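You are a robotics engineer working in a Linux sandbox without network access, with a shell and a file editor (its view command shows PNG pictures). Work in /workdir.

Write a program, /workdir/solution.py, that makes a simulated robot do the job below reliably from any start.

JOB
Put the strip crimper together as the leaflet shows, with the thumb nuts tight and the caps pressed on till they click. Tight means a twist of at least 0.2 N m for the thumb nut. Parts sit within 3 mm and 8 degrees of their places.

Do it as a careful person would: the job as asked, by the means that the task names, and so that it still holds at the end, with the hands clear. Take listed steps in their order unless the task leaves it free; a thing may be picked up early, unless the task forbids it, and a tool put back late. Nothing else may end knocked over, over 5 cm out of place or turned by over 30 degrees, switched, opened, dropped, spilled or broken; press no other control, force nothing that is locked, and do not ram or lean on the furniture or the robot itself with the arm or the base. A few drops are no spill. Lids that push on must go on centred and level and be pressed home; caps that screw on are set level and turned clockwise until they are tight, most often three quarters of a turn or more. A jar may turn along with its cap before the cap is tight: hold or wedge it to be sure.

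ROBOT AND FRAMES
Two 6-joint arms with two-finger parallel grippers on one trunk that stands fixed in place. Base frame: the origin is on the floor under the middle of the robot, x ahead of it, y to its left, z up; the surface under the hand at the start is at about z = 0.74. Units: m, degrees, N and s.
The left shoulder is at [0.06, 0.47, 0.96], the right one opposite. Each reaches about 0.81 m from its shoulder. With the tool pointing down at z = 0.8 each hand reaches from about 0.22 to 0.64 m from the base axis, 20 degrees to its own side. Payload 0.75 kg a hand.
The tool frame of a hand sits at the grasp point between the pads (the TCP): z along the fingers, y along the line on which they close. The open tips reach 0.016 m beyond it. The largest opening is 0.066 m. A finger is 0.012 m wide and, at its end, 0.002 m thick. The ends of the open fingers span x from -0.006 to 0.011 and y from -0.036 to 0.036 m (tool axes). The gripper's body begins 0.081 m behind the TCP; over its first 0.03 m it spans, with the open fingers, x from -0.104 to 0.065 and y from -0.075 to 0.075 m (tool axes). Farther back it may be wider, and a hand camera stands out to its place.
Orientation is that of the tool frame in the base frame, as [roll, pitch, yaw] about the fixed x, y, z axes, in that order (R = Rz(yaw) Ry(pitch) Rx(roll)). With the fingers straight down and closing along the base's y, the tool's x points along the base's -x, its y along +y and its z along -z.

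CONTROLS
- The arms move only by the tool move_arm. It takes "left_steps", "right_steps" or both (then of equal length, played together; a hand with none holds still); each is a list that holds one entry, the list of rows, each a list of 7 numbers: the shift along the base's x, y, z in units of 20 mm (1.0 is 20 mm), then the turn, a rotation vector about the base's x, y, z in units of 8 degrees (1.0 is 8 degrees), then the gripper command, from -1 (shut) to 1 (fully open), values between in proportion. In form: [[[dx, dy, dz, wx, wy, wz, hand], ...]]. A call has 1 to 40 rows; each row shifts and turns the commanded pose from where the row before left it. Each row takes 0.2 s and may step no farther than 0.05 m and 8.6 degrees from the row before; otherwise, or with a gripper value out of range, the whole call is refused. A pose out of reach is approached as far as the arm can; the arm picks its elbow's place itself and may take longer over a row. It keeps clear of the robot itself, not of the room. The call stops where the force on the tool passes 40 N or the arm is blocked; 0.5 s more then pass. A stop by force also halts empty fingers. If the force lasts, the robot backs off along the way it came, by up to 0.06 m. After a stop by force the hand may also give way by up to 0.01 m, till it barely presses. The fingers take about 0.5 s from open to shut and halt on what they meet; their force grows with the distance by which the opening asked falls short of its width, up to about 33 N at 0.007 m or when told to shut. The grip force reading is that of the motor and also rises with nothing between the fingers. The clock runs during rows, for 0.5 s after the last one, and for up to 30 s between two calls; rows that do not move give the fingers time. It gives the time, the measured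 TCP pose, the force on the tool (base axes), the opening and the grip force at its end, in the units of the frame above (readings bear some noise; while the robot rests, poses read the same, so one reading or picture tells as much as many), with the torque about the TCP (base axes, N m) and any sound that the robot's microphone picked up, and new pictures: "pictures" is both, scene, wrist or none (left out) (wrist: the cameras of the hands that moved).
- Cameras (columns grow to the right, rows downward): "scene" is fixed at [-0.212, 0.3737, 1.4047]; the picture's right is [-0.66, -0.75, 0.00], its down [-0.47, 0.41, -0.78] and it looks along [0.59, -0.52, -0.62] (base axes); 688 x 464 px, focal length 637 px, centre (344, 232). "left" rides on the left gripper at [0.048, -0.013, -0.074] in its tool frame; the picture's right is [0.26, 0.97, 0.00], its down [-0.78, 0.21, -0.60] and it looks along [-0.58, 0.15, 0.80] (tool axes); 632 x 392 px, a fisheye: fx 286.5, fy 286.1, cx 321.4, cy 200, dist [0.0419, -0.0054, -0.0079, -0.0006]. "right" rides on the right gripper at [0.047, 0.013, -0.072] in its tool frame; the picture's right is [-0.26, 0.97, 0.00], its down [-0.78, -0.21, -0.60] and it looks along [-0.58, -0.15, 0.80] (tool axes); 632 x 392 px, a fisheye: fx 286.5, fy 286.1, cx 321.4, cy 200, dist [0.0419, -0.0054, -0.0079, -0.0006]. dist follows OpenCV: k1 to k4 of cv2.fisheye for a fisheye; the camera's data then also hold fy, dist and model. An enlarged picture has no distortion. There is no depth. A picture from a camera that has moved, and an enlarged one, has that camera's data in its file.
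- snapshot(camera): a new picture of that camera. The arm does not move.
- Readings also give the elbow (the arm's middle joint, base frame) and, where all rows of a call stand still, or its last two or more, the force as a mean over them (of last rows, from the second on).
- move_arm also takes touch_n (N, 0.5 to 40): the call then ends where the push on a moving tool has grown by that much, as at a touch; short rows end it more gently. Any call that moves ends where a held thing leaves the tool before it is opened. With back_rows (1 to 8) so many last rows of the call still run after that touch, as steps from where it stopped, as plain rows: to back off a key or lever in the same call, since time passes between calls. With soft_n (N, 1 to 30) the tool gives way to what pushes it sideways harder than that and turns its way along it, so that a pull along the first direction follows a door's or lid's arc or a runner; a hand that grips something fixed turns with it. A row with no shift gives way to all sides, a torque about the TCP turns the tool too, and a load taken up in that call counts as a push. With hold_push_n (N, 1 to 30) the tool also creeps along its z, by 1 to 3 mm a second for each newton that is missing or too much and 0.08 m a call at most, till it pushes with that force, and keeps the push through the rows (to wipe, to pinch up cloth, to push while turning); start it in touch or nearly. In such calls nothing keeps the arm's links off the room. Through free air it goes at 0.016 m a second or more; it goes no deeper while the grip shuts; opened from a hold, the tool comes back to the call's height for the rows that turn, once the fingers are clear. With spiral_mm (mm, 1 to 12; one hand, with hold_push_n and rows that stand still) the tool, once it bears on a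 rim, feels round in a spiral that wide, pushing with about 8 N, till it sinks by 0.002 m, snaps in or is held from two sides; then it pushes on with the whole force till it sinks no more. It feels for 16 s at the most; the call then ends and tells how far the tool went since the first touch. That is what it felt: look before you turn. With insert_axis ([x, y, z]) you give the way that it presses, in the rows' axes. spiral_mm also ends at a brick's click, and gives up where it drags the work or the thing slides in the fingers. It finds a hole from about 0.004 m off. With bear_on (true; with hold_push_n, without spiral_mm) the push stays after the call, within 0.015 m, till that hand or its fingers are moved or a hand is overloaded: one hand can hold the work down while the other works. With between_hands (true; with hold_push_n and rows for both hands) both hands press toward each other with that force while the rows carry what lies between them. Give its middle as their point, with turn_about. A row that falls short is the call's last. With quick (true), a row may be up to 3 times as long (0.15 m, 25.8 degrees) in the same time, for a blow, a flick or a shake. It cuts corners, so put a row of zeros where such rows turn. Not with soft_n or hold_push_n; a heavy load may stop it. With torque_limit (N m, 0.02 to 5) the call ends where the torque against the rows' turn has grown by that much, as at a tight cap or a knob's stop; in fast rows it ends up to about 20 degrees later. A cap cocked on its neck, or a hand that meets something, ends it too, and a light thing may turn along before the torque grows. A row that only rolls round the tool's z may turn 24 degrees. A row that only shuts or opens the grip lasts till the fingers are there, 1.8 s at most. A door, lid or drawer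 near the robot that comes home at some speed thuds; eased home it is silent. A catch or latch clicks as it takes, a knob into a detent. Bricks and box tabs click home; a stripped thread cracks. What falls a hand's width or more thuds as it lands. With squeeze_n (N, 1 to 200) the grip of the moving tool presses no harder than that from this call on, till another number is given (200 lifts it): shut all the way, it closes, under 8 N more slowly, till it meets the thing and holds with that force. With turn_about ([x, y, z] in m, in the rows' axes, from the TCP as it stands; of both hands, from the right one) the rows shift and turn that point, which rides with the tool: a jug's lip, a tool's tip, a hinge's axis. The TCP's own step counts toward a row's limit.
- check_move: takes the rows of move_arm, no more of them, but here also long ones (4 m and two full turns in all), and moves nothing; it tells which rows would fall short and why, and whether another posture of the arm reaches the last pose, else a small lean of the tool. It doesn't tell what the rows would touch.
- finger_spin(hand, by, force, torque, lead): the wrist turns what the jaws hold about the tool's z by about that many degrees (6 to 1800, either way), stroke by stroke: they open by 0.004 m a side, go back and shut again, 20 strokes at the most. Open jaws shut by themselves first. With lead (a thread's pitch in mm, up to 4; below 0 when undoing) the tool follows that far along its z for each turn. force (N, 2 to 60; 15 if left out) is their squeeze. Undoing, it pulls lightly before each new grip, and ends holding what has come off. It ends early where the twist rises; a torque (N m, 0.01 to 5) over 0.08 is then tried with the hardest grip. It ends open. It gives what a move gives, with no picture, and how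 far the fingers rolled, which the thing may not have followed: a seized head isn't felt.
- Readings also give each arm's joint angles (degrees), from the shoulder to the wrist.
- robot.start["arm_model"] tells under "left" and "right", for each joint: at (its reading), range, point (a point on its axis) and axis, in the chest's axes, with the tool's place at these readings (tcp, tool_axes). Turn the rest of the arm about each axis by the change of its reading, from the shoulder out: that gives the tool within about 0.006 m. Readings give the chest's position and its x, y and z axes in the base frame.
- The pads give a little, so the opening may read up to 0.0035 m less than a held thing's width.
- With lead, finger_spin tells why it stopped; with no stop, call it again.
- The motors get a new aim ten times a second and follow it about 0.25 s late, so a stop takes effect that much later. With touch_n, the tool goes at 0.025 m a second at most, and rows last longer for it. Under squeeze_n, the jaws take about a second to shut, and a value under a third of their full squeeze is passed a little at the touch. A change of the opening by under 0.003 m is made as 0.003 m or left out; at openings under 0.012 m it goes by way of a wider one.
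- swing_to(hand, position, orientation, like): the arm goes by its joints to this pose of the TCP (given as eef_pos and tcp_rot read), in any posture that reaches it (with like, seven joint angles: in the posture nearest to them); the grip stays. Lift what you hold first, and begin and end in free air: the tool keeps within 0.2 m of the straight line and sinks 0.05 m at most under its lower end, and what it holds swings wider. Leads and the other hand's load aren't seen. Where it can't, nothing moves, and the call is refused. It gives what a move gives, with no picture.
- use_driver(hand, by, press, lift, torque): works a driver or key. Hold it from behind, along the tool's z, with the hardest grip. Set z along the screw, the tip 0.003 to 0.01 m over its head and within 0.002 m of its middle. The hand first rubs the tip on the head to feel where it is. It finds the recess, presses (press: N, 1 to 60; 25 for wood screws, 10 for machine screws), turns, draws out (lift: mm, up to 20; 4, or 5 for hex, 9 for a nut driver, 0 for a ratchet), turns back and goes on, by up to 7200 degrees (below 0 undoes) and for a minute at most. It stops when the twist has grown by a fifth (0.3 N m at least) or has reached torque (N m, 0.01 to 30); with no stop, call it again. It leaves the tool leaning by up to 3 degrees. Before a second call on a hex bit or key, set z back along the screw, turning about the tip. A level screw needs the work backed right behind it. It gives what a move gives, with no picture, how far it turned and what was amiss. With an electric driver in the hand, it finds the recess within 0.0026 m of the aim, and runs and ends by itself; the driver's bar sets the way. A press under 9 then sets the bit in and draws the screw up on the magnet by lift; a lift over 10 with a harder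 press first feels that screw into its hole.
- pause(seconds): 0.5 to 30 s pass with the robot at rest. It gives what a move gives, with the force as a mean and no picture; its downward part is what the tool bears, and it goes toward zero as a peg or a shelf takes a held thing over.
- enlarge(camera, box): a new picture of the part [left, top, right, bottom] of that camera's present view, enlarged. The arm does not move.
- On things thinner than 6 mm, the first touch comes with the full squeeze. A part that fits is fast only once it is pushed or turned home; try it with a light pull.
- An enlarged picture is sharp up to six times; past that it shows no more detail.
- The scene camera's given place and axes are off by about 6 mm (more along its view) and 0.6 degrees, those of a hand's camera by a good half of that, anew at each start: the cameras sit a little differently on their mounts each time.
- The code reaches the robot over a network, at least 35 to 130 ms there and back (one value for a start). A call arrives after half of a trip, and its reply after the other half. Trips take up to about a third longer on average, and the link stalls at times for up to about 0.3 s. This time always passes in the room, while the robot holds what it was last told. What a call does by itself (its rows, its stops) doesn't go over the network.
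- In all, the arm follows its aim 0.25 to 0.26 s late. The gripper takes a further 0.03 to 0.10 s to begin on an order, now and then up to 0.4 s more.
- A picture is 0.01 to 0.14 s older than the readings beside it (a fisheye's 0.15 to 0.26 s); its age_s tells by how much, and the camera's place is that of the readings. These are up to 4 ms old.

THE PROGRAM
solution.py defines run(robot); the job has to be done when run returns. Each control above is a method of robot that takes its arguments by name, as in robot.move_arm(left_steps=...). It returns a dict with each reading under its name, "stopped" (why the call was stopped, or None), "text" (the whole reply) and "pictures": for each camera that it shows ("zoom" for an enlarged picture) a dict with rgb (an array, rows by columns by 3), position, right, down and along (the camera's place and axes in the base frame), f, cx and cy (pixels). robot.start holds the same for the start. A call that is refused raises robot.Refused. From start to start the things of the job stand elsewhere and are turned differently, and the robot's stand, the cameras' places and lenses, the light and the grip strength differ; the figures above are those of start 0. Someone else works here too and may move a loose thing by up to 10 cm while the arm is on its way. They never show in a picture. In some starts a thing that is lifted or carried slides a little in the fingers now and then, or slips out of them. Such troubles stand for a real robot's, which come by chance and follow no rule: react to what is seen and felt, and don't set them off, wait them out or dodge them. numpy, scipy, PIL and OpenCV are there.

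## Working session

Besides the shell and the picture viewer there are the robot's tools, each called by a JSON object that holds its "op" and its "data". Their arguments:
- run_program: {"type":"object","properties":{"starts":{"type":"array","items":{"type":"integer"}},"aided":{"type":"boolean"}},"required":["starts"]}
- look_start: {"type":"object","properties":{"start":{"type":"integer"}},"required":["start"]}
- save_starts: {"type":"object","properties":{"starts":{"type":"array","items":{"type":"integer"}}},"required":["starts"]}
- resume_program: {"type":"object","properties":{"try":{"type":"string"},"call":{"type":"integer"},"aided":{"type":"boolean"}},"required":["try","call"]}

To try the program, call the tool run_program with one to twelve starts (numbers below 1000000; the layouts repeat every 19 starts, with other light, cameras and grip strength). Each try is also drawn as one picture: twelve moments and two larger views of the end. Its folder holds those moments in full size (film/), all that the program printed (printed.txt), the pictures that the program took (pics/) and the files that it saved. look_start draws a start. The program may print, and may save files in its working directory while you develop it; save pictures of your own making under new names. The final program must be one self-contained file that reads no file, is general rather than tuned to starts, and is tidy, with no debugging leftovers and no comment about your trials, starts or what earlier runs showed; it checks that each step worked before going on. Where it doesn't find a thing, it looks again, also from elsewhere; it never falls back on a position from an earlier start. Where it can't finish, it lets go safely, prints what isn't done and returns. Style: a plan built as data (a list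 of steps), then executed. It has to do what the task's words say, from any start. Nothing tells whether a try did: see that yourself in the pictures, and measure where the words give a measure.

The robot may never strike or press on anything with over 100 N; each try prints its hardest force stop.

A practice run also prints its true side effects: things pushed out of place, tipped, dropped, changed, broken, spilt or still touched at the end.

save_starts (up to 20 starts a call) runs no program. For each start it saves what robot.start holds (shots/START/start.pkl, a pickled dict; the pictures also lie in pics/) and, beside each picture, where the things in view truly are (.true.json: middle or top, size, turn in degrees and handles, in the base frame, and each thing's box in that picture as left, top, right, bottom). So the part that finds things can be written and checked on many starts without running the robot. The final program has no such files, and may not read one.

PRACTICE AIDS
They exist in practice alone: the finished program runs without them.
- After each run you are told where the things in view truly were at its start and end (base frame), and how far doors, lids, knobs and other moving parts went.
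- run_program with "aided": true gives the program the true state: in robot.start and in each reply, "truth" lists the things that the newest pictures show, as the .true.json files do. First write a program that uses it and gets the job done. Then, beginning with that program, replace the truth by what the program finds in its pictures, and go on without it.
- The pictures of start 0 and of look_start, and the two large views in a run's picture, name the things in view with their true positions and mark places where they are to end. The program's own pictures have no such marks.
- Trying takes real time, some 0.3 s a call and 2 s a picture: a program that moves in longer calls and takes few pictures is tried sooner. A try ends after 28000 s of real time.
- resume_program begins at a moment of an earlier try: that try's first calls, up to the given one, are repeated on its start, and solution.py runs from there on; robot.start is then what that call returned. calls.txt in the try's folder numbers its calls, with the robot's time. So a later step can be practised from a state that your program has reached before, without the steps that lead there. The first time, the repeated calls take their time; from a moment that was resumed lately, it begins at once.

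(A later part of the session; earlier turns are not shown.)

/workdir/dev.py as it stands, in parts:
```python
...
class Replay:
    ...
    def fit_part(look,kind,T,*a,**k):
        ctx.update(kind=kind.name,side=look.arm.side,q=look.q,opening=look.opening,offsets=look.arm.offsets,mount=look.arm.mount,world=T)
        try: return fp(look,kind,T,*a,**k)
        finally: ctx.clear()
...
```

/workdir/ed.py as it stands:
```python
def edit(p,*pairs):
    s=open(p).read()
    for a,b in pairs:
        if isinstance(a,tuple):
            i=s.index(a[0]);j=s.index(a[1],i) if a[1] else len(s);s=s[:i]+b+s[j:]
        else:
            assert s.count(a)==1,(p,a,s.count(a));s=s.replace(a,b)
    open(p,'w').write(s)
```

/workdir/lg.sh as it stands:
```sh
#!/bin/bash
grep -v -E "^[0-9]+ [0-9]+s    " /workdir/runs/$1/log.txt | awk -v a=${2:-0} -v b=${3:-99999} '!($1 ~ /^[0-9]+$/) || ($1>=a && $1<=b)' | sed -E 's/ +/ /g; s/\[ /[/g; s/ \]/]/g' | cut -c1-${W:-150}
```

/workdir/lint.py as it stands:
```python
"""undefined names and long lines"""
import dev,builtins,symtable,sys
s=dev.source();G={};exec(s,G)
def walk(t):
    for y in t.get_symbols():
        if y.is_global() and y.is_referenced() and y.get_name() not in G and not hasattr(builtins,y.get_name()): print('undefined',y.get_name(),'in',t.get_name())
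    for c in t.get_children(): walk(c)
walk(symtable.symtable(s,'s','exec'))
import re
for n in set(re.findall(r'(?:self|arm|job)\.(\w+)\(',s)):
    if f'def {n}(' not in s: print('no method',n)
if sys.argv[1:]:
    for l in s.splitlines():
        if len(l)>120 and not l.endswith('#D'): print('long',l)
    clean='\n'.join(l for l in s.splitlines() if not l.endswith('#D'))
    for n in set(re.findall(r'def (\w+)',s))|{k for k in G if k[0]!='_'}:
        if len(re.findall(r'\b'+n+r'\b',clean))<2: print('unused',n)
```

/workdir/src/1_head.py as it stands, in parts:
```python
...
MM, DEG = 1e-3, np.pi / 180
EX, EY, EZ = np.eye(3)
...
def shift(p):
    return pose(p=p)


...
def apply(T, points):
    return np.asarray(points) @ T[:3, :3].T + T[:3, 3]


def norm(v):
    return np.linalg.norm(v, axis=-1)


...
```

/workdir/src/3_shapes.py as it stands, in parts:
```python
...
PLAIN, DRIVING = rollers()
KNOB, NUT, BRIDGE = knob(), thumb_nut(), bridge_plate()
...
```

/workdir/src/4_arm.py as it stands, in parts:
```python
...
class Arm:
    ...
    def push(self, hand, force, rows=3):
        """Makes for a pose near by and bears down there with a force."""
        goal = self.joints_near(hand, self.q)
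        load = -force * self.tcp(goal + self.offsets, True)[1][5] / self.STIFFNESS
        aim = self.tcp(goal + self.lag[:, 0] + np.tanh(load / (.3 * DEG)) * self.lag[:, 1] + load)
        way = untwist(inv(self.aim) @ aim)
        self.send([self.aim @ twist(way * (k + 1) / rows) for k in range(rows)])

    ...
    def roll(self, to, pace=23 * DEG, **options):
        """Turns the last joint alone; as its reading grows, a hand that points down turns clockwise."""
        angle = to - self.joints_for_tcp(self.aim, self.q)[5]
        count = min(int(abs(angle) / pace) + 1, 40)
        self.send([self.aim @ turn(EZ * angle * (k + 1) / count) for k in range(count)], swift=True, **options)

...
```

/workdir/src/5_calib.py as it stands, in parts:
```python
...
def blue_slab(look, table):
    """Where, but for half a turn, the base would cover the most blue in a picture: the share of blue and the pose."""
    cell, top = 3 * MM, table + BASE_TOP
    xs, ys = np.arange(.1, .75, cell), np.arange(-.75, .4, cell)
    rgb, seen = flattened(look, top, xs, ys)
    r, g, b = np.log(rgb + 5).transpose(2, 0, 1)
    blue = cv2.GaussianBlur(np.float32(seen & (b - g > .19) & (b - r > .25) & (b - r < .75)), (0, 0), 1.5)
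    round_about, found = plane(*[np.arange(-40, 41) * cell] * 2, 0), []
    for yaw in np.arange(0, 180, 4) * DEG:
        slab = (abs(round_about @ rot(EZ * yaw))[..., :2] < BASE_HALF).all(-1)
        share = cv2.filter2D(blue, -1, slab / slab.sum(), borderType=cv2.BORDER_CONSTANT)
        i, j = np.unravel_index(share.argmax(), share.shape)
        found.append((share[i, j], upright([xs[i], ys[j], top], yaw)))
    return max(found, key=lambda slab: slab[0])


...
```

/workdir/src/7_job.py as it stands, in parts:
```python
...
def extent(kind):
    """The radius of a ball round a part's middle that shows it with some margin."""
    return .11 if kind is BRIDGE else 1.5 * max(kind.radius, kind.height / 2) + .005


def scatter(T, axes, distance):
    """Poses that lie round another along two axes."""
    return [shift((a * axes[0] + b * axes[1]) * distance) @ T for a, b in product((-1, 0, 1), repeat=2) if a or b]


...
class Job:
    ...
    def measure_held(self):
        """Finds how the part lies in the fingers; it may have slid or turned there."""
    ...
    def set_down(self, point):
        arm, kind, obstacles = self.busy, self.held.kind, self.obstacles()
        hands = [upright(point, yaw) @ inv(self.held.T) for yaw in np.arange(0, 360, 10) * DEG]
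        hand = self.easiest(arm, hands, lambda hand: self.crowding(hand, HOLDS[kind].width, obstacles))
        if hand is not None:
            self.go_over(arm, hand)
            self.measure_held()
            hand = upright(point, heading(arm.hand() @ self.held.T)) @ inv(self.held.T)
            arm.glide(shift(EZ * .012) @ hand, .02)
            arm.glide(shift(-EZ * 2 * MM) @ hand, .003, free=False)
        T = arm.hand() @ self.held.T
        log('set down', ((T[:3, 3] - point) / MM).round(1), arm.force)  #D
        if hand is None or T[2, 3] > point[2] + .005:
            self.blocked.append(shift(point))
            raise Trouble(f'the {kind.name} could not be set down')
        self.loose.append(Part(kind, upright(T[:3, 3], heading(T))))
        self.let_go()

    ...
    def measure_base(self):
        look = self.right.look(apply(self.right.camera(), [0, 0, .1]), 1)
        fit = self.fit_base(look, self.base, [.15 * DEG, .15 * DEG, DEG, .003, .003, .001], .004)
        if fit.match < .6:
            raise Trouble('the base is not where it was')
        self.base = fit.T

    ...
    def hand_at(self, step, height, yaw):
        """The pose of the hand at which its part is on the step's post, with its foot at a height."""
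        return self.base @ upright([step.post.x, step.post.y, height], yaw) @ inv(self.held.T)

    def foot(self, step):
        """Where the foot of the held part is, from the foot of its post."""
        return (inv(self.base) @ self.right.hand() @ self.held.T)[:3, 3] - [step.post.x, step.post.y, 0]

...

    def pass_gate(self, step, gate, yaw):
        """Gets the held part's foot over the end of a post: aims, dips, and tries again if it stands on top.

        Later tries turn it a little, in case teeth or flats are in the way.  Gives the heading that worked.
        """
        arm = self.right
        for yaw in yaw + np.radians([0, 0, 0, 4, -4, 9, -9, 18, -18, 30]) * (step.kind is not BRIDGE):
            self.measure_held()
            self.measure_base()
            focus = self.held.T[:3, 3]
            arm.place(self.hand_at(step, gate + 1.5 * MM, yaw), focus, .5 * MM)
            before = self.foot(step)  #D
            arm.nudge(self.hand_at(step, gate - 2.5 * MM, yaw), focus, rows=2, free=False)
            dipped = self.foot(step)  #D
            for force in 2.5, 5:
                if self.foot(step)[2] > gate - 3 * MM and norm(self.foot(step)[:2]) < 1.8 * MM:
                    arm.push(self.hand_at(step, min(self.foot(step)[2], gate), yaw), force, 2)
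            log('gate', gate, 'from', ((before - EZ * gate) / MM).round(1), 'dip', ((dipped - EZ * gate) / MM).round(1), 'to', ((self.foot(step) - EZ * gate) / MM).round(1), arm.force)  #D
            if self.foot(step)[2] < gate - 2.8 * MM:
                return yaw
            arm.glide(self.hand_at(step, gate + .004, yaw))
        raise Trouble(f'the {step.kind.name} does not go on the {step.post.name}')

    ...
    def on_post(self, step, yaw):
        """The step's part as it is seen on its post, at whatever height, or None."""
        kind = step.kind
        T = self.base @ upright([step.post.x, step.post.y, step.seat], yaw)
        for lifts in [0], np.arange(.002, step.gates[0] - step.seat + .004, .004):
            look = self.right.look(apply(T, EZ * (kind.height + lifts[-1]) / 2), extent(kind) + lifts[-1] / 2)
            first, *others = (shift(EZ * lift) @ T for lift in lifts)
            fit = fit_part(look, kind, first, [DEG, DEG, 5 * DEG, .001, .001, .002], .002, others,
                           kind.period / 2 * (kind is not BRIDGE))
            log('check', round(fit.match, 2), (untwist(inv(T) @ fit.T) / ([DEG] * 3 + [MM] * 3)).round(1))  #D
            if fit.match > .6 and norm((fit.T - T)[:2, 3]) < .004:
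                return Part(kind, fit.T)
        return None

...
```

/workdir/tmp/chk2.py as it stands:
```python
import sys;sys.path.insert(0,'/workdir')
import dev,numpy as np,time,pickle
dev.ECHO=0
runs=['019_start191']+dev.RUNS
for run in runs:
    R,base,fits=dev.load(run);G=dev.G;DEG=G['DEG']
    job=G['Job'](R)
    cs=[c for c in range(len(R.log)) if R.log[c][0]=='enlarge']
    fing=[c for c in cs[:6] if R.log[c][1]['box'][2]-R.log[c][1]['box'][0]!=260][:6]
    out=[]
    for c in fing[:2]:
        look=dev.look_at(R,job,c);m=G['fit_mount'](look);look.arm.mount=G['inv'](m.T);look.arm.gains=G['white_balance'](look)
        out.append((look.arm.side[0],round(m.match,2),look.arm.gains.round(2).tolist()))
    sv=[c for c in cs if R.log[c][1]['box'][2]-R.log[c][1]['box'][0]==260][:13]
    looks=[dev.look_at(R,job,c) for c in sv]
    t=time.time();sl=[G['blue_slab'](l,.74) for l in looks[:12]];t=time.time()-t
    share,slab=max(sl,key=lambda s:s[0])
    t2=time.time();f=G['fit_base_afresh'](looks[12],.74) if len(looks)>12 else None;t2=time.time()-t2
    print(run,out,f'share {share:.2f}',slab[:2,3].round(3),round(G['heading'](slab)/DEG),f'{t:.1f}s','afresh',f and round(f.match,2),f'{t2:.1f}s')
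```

```bash
cd /workdir && python3 - <<'EOF'
from ed import edit
edit('src/5_calib.py',
("    blue = cv2.GaussianBlur(np.float32(seen & (b - g > .19) & (b - r > .25) & (b - r < .75)), (0, 0), 1.5)\n",
 "    blue = np.clip((b - g - .12) / .08, 0, 1) * (seen & (b - r > .15) & (b - r < .75))\n"))
edit('src/7_job.py',
("""        for lifts in [0], np.arange(.002, step.gates[0] - step.seat + .004, .004):
            look = self.right.look(apply(T, EZ * (kind.height + lifts[-1]) / 2), extent(kind) + lifts[-1] / 2)
            first, *others = (shift(EZ * lift) @ T for lift in lifts)
            fit = fit_part(look, kind, first, [DEG, DEG, 5 * DEG, .001, .001, .002], .002, others,
                           kind.period / 2 * (kind is not BRIDGE))
""","""        for lifts in [0], np.arange(.002, step.gates[0] - step.seat + .004, .004):
            look = self.right.look(apply(T, EZ * (kind.height + lifts[-1]) / 2), extent(kind) + lifts[-1] / 2)
            first, *others = (shift(EZ * lift) @ T for lift in lifts)
            fit = fit_part(look, kind, first, [DEG, DEG, 5 * DEG, .001, .001, .002], .002,
                           others + scatter(first, (EX, EY), .0015), kind.period / 2 * (kind is not BRIDGE))
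"""))
EOF
python3 tmp/chk2.py | cut -c1-14,90-200 | tail -19; python3 tmp/chk3.py | head -5; W=170 ./lg.sh 019_start199 | grep -n -B14 -A6 "knob does not" | head -60
```

```text
017_start0 [(' 0.3s
017_start1 [('0.388 -0.18 ] 48 3.7s afresh 0.84 0.4s
019_start192 [ [ 0.496 -0.132] 164 3.5s afresh 0.83 0.4s
017_start3 [('0.451 -0.282] 128 3.5s afresh 0.71 0.4s
019_start194 [ [ 0.343 -0.153] 84 3.7s afresh 0.84 0.4s
017_start5 [(' 0.319 -0.237] 128 3.5s afresh 0.81 0.4s
019_start196 [ [ 0.382 -0.111] 100 3.4s afresh 0.81 0.4s
017_start7 [('0.361 -0.195] 160 3.7s afresh 0.84 0.4s
017_start8 [(' 0.373 -0.273] 168 3.6s afresh 0.84 0.4s
019_start199 [[ 0.448 -0.216] 20 3.5s afresh 0.74 0.3s
019_start200 [[ 0.442 -0.192] 20 3.7s afresh 0.82 0.4s
019_start201 [ [ 0.427 -0.114] 64 3.5s afresh 0.86 0.4s
019_start202 [ [ 0.499 -0.258] 8 3.6s afresh 0.75 0.3s
019_start203 [[ 0.406 -0.105] 24 3.8s afresh 0.8 0.4s
019_start204 [ [ 0.364 -0.165] 20 3.4s afresh 0.83 0.4s
017_start15 [([ 0.361 -0.222] 172 3.6s afresh 0.82 0.4s
017_start16 [( 0.436 -0.309] 104 3.7s afresh 0.75 0.3s
019_start207 [ [ 0.409 -0.222] 128 3.6s afresh 0.75 0.4s
019_start208 [ [ 0.457 -0.192] 160 3.8s afresh 0.75 0.5s
[ 0.4544 -0.3069  0.7556] 103.64606067147268
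846 0.39 [ 0.505 -0.258] [ 0.4917 -0.2668] [0.14, 0.8, 0.13, 0.47, 0.14, 0.21, 0.21, 0.1, 0.47, 0.11] [ 0.5076 -0.2573  0.7563] 2.5 0.5
848 0.29 [ 0.505 -0.258] [ 0.4917 -0.2668] [0.16, 0.84, 0.1, 0.47, 0.15, 0.21, 0.21, 0.09, 0.47, 0.1] [ 0.5077 -0.2573  0.7567] 2.5 0.6
850 0.41 [ 0.508 -0.258] [ 0.4917 -0.2668] [0.2, 0.79, 0.11, 0.46, 0.09, 0.17, 0.16, 0.13, 0.45, 0.11] [ 0.5084 -0.257   0.7563] 2.5 0.4
853 0.39 [ 0.505 -0.258] [ 0.4917 -0.2668] [0.15, 0.81, 0.15, 0.47, 0.17, 0.22, 0.2, 0.13, 0.46, 0.1] [ 0.5073 -0.2575  0.7563] 2.4 0.4
445-1259 1614s base 1.0 32 [-0. -0. -0.07 -0.07 0.11 -0.01] sd [0.35 0.28 0.99]
446-1265 1621s gate 0.056 from [-0.2 -0.4 1.5] dip [0.1 -0. 0.1] to [0.1 -0. -0.2] [4.9 3.6 14.2]
447-1267 1622s held 0.95 169 moved [0.5 0. 0. -0. 0.1 0.] at [0.03 -0.1 6.72] axis [-1.2 -0.2]
448-1268 1622s base 1.0 20 [-0. 0. 0.17 0. -0.12 0.] sd [3. 0.33 0.99]
449-1272 1627s gate 0.056 from [0.1 0.2 0.8] dip [-0.2 0.1 0.] to [0. 0.1 -0.1] [-3. -1.3 13.5]
450-1274 1628s held 0.95 169 moved [-0.1 0. -0. -0. -0. 0.] at [0.03 -0.1 6.69] axis [-1.1 -0.2]
451-1275 1628s base 1.0 35 [-0. -0. -0.24 0.17 0.3 -0.] sd [0.36 0.26 0.99]
452-1281 1636s gate 0.056 from [0.1 0.1 0.6] dip [-0.2 0. -0.1] to [-0.1 -0. -0.2] [-2.5 -0.9 11.4]
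453-1283 1637s held 0.97 169 moved [0.1 -0.1 0.1 0. 0. -0.] at [0.04 -0.08 6.7] axis [-1.2 -0.3]
454-1284 1637s base 1.0 21 [-0. 0.01 0.25 0. -0.21 -0.16] sd [3. 0.21 0.47]
455-1290 1644s gate 0.056 from [-0.1 -0.1 1.] dip [-0.2 -0.1 0.2] to [-0.2 0. 0.1] [4.4 2.8 15.9]
456-1292 1645s held 0.96 169 moved [0. -0. -0. 0. -0. -0.] at [0.03 -0.08 6.71] axis [-1.2 -0.3]
457-1293 1645s base 1.0 35 [0.01 -0.01 -0.22 0.01 0.12 -0.4] sd [0.2 0.16 0.32]
458-1297 1651s gate 0.056 from [-0.4 -0.1 0.9] dip [-0.4 0.1 0.4] to [-0.3 0.1 0.3] [4.3 2.6 15.2]
459:1298 1652s TROUBLE the knob does not go on the shaft
460-1303 1658s base 0.98 48 [0. -0.01 0.41 0.22 -1.64 0.52] sd [0.19 0.32 0.8]
461-1303 1658s base 0.98 48 [0. -0. 0.4 0.22 -1.63 0.51] sd [0.19 0.32 0.8]
462-1303 1658s base 0.13 123 [0.1 0.03 1.13 64.13 -28.9 -0.15] sd [0.62 0.6 1.93]
463-1303 1658s base 0.22 133 [0.11 0.03 0.6 71.7 -29.53 0.01] sd [0.33 0.44 1.81]
464-1303 1658s spot [0.33 -0.135 0.74] 1.0
465-1305 1660s held 0.95 169 moved [0. 0.1 -0.1 -0. -0. -0.1] at [0. -0.09 6.77] axis [-1.2 -0.2]
```

```bash
cd /workdir && W=170 ./lg.sh 019_start199 1195 1400 | grep -E "gate|===|check|seat|grasp|shut|TROUBLE|close"; for r in 201 203 204 208; do echo $r; W=170 ./lg.sh 019_start$r | awk '/step 15/,/step 16/' | grep -E "gate|seat|check"; done; W=170 ./lg.sh 019_start199 | awk '/step 6/,/step 7/' | grep -E "gate|seat|check|held"
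```

```text
1196 1555s close 0.95 [-0.3 -0.5 0.1]
1200 1561s shut [0.1 -0.6 0.3] opening 0.0489 31.3
1206 1570s === step hover 
1213 1576s gate 0.061 from [-0. 0.1 1.] dip [-1.3 -0.1 -1.1] to [1.2 0.2 -5.] [6.4 4.4 7.6]
1220 1582s gate 0.056 from [-0.1 -0.4 1.1] dip [-0.6 -0.5 -0.2] to [0.9 -0.3 -0.2] [0.1 -0.3 9.4]
1230 1591s gate 0.056 from [-0.4 -0.2 2.1] dip [-0.6 -0.4 0.1] to [0.3 -0.1 -0.5] [5.5 3.8 12.9]
1239 1598s gate 0.056 from [0.1 0.3 0.9] dip [-0.3 -0. -0.] to [0.5 0. -0.1] [-2.5 -1.9 11.5]
1247 1605s gate 0.056 from [-0.1 -0.4 0.8] dip [0. -0.1 -0.1] to [0.3 -0.2 -0.2] [-0.2 0.6 12.9]
1256 1613s gate 0.056 from [0.3 0.3 2.] dip [-0.2 -0.1 -0.] to [0.2 0.2 -0.2] [-1.3 0.6 11.6]
1265 1621s gate 0.056 from [-0.2 -0.4 1.5] dip [0.1 -0. 0.1] to [0.1 -0. -0.2] [4.9 3.6 14.2]
1272 1627s gate 0.056 from [0.1 0.2 0.8] dip [-0.2 0.1 0.] to [0. 0.1 -0.1] [-3. -1.3 13.5]
1281 1636s gate 0.056 from [0.1 0.1 0.6] dip [-0.2 0. -0.1] to [-0.1 -0. -0.2] [-2.5 -0.9 11.4]
1290 1644s gate 0.056 from [-0.1 -0.1 1.] dip [-0.2 -0.1 0.2] to [-0.2 0. 0.1] [4.4 2.8 15.9]
1297 1651s gate 0.056 from [-0.4 -0.1 0.9] dip [-0.4 0.1 0.4] to [-0.3 0.1 0.3] [4.3 2.6 15.2]
1298 1652s TROUBLE the knob does not go on the shaft
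1313 1670s check 0.18 [-0.1 -0. 15.9 -0.4 0.2 -0.7]
1314 1670s check 0.26 [-0.1 -0.2 11.9 -0.1 -0.1 5.8]
1316 1673s grasp knob right yaw 50 lean 0 cost 1.5
1319 1676s close 0.94 [0.4 -0.7 -0.3]
1322 1680s shut [-0.1 0.2 -0.] opening 0.0489 30.6
1328 1688s === step hover 
1338 1697s gate 0.061 from [0.7 0. 1.2] dip [-0.1 0. -1.4] to [1.6 0.3 -3.3] [3.5 2.4 3.5]
1345 1703s gate 0.056 from [0.2 0. 1.3] dip [-0.2 -0.2 -0.1] to [-0.1 -0.1 -0.2] [3.6 2. 14.1]
1353 1710s gate 0.056 from [0.3 0.1 0.7] dip [-0.2 -0.4 0.] to [1.2 -0.3 -6.] [5.4 3.4 5.8]
1354 1711s seat [0.5 -0.03 -0.05] [-0.8 0.7 7.4]
1359 1716s check 0.82 [0. -0.1 0.1 -0.5 -0. 0.5]
1359 1716s === step 16 red cap
1362 1719s grasp red cap right yaw -30 lean 0 cost 2.2
1365 1723s close 1 [-0.2 -0.7 3.6]
1368 1727s shut [-0.4 -0.2 -0.2] opening 0.021 30.9
1374 1734s === step hover 
1378 1737s gate 0.073 from [0.1 -0.2 1.6] dip [-2. 1.1 -1.1] to [-2. 1.1 -1.1] [-0.5 -0.3 3.2]
1389 1746s gate 0.073 from [-0.3 0.1 2.9] dip [0.7 0.4 -2.7] to [0.5 0.6 -5.1] [-1.3 -0.9 2.9]
1396 1754s check 1 [-0.2 -0.2 0. 0.2 0.1 -0.5]
201
1101 1473s gate 0.061 from [-0.2 -0. 0.4] dip [0.6 0.5 -1.2] to [-0.1 0.1 -3.6] [-3.4 -5.2 2.3]
1108 1479s gate 0.056 from [0. 0.1 2.1] dip [0.9 -0.3 0.4] to [0.7 -0.1 0.2] [3.9 5.6 14.7]
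1119 1489s gate 0.056 from [-0.3 0. 1.7] dip [0.7 -0.3 0.6] to [-0.4 0.1 -4.8] [4.7 6.4 4.6]
1120 1490s seat [0.73 -0.32 0.81] [1.9 0.9 7.2]
1125 1495s check 0.88 [0.1 -0. 0. -0.4 0.6 0.9]
203
1118 1502s gate 0.061 from [0.2 0.1 3.] dip [0.5 0.3 -1.1] to [-0.7 -0.3 -3.9] [1. 0.8 2.9]
1124 1506s gate 0.056 from [0. -0.3 1.5] dip [-0.1 -0.4 -2.3] to [0.2 -0.4 -4.8] [2.4 2. 4.2]
1125 1508s seat [1.21 -0.15 -0.48] [1.3 0.2 6.7]
1130 1512s check 0.86 [-0.1 -0.1 -0.2 -0.1 -1. 0.2]
204
1063 1407s gate 0.061 from [0.2 0. 1.3] dip [1.2 0.8 -1.2] to [-0.7 -0.3 -3.9] [2. 2. 3.8]
1071 1414s gate 0.056 from [-0.3 -0.3 1.4] dip [0.7 -0. 0.2] to [0.6 -0.2 0.1] [4.1 4.4 14.3]
1081 1422s gate 0.056 from [-0.3 -0.3 0.6] dip [0.8 -0.3 -0.2] to [-0.6 -0.9 -6.5] [1.6 3.3 4.8]
1082 1424s seat [0.31 -0.14 0.4] [1.6 0.6 9.1]
1087 1428s check 0.86 [-0. 0. 0.2 -0.7 -0. 0.2]
208
1046 1384s gate 0.061 from [0. -0.2 2.1] dip [-1.5 -3. -0.3] to [-1.5 -3. -0.3] [4.3 3.7 4.6]
1056 1393s gate 0.061 from [-0.4 -0.1 2.1] dip [-0.8 -0.9 -1.2] to [-0.1 0.1 -3.5] [0.3 1. 3.6]
1063 1398s gate 0.056 from [-0.1 -0.1 1.3] dip [-0.1 -0.2 -1.3] to [0.6 1. -4.3] [-6.1 -3.1 1.1]
1064 1400s seat [-0.41 0.07 0.01] [-2.3 -1.4 7.7]
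1069 1405s check 0.85 [-0.2 -0.2 0.1 0. 0.2 0.6]
351 445s held 0.92 241 moved [0.2 -0.1 0. -0.2 -0.2 0.] at [-0.4 -0.16 8.] axis [0.2 0.2]
354 447s held 0.93 241 moved [0. -0. 0. 0. 0. -0.] at [-0.41 -0.14 8.] axis [0.2 0.2]
359 451s gate 0.073 from [0.5 0.1 1.1] dip [0.5 -0.1 -4.1] to [0.5 -0.1 -4.1] [-7.1 -4.6 -0.2]
360 451s held 0.93 241 moved [0. 0. 0. -0. 0. 0.] at [-0.4 -0.13 8.] axis [0.2 0.2]
364 455s gate 0.033 from [-0.4 0.1 2.1] dip [0.5 0.5 -2.7] to [0.6 0.1 -4.5] [3.1 2.4 3.2]
365 457s seat [-0.22 0.42 -0.07] [-0.6 -0.6 8.9]
370 462s check 0.84 [-0.1 -0. -0.2 0.2 -0.1 0.3]
```

```bash
cd /workdir && python3 - <<'EOF'
from ed import edit
edit('src/7_job.py',
(("    def pass_gate(self, step, gate, yaw):","            self.measure_held()\n            self.measure_base()\n            focus"),
'''    def pass_gate(self, step, gate, yaw):
        """Gets the held part's foot over the end of a post: aims, dips, and tries again if it stands on top.

        A part with teeth or flats is rocked about its axis, and turned a little at later tries.
        Gives the heading that worked.
        """
        arm, keyed = self.right, step.kind in (DRIVING, KNOB)

        def on_top():
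            return self.foot(step)[2] > gate - 3 * MM and norm(self.foot(step)[:2]) < 1.8 * MM

        for yaw in yaw + np.radians([0, 0, 0, 4, -4, 0, 9, -9, 18, -18, 30]) * keyed:
            self.measure_held()
            self.measure_base()
            focus'''),
("""                if self.foot(step)[2] > gate - 3 * MM and norm(self.foot(step)[:2]) < 1.8 * MM:
                    arm.push(self.hand_at(step, min(self.foot(step)[2], gate), yaw), force, 2)
""","""                if on_top():
                    arm.push(self.hand_at(step, min(self.foot(step)[2], gate), yaw), force, 2)
            pushed = self.foot(step)  #D
            for angle in arm.q[5] + np.radians([3, -3, 0]):
                if keyed and on_top():
                    arm.roll(angle, 2 * DEG)
"""),
("'dip', ((dipped - EZ * gate) / MM).round(1), 'to'","'dip', ((dipped - EZ * gate) / MM).round(1), 'push', ((pushed - EZ * gate) / MM).round(1), 'to'"))
EOF
sed -n '/def pass_gate/,/def slide_home/p' src/7_job.py; python3 build.py; python3 lint.py
```

```text
    def pass_gate(self, step, gate, yaw):
        """Gets the held part's foot over the end of a post: aims, dips, and tries again if it stands on top.

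        A part with teeth or flats is rocked about its axis, and turned a little at later tries.
        Gives the heading that worked.
        """
        arm, keyed = self.right, step.kind in (DRIVING, KNOB)

        def on_top():
            return self.foot(step)[2] > gate - 3 * MM and norm(self.foot(step)[:2]) < 1.8 * MM

        for yaw in yaw + np.radians([0, 0, 0, 4, -4, 0, 9, -9, 18, -18, 30]) * keyed:
            self.measure_held()
            self.measure_base()
            focus            self.measure_held()
            self.measure_base()
            focus = self.held.T[:3, 3]
            arm.place(self.hand_at(step, gate + 1.5 * MM, yaw), focus, .5 * MM)
            before = self.foot(step)  #D
            arm.nudge(self.hand_at(step, gate - 2.5 * MM, yaw), focus, rows=2, free=False)
            dipped = self.foot(step)  #D
            for force in 2.5, 5:
                if on_top():
                    arm.push(self.hand_at(step, min(self.foot(step)[2], gate), yaw), force, 2)
            pushed = self.foot(step)  #D
            for angle in arm.q[5] + np.radians([3, -3, 0]):
                if keyed and on_top():
                    arm.roll(angle, 2 * DEG)
            log('gate', gate, 'from', ((before - EZ * gate) / MM).round(1), 'dip', ((dipped - EZ * gate) / MM).round(1), 'push', ((pushed - EZ * gate) / MM).round(1), 'to', ((self.foot(step) - EZ * gate) / MM).round(1), arm.force)  #D
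            if self.foot(step)[2] < gate - 2.8 * MM:
                return yaw
            arm.glide(self.hand_at(step, gate + .004, yaw))
        raise Trouble(f'the {step.kind.name} does not go on the {step.post.name}')

    def slide_home(self, step, yaw):
Traceback (most recent call last):
  File "/workdir/lint.py", line 3, in <module>
    s=dev.source();G={};exec(s,G)
                        ~~~~^^^^^
  File "<string>", line 1487
    focus            self.measure_held()
                     ^^^^
SyntaxError: invalid syntax
```

```bash
cd /workdir && python3 - <<'EOF'
from ed import edit
edit('src/7_job.py',("""            focus            self.measure_held()
            self.measure_base()
""",""))
EOF
sed -n '/def pass_gate/,/before =/p' src/7_job.py | tail -8; python3 build.py; python3 lint.py
```

```text
            return self.foot(step)[2] > gate - 3 * MM and norm(self.foot(step)[:2]) < 1.8 * MM

        for yaw in yaw + np.radians([0, 0, 0, 4, -4, 0, 9, -9, 18, -18, 30]) * keyed:
            self.measure_held()
            self.measure_base()
            focus = self.held.T[:3, 3]
            arm.place(self.hand_at(step, gate + 1.5 * MM, yaw), focus, .5 * MM)
            before = self.foot(step)  #D
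```

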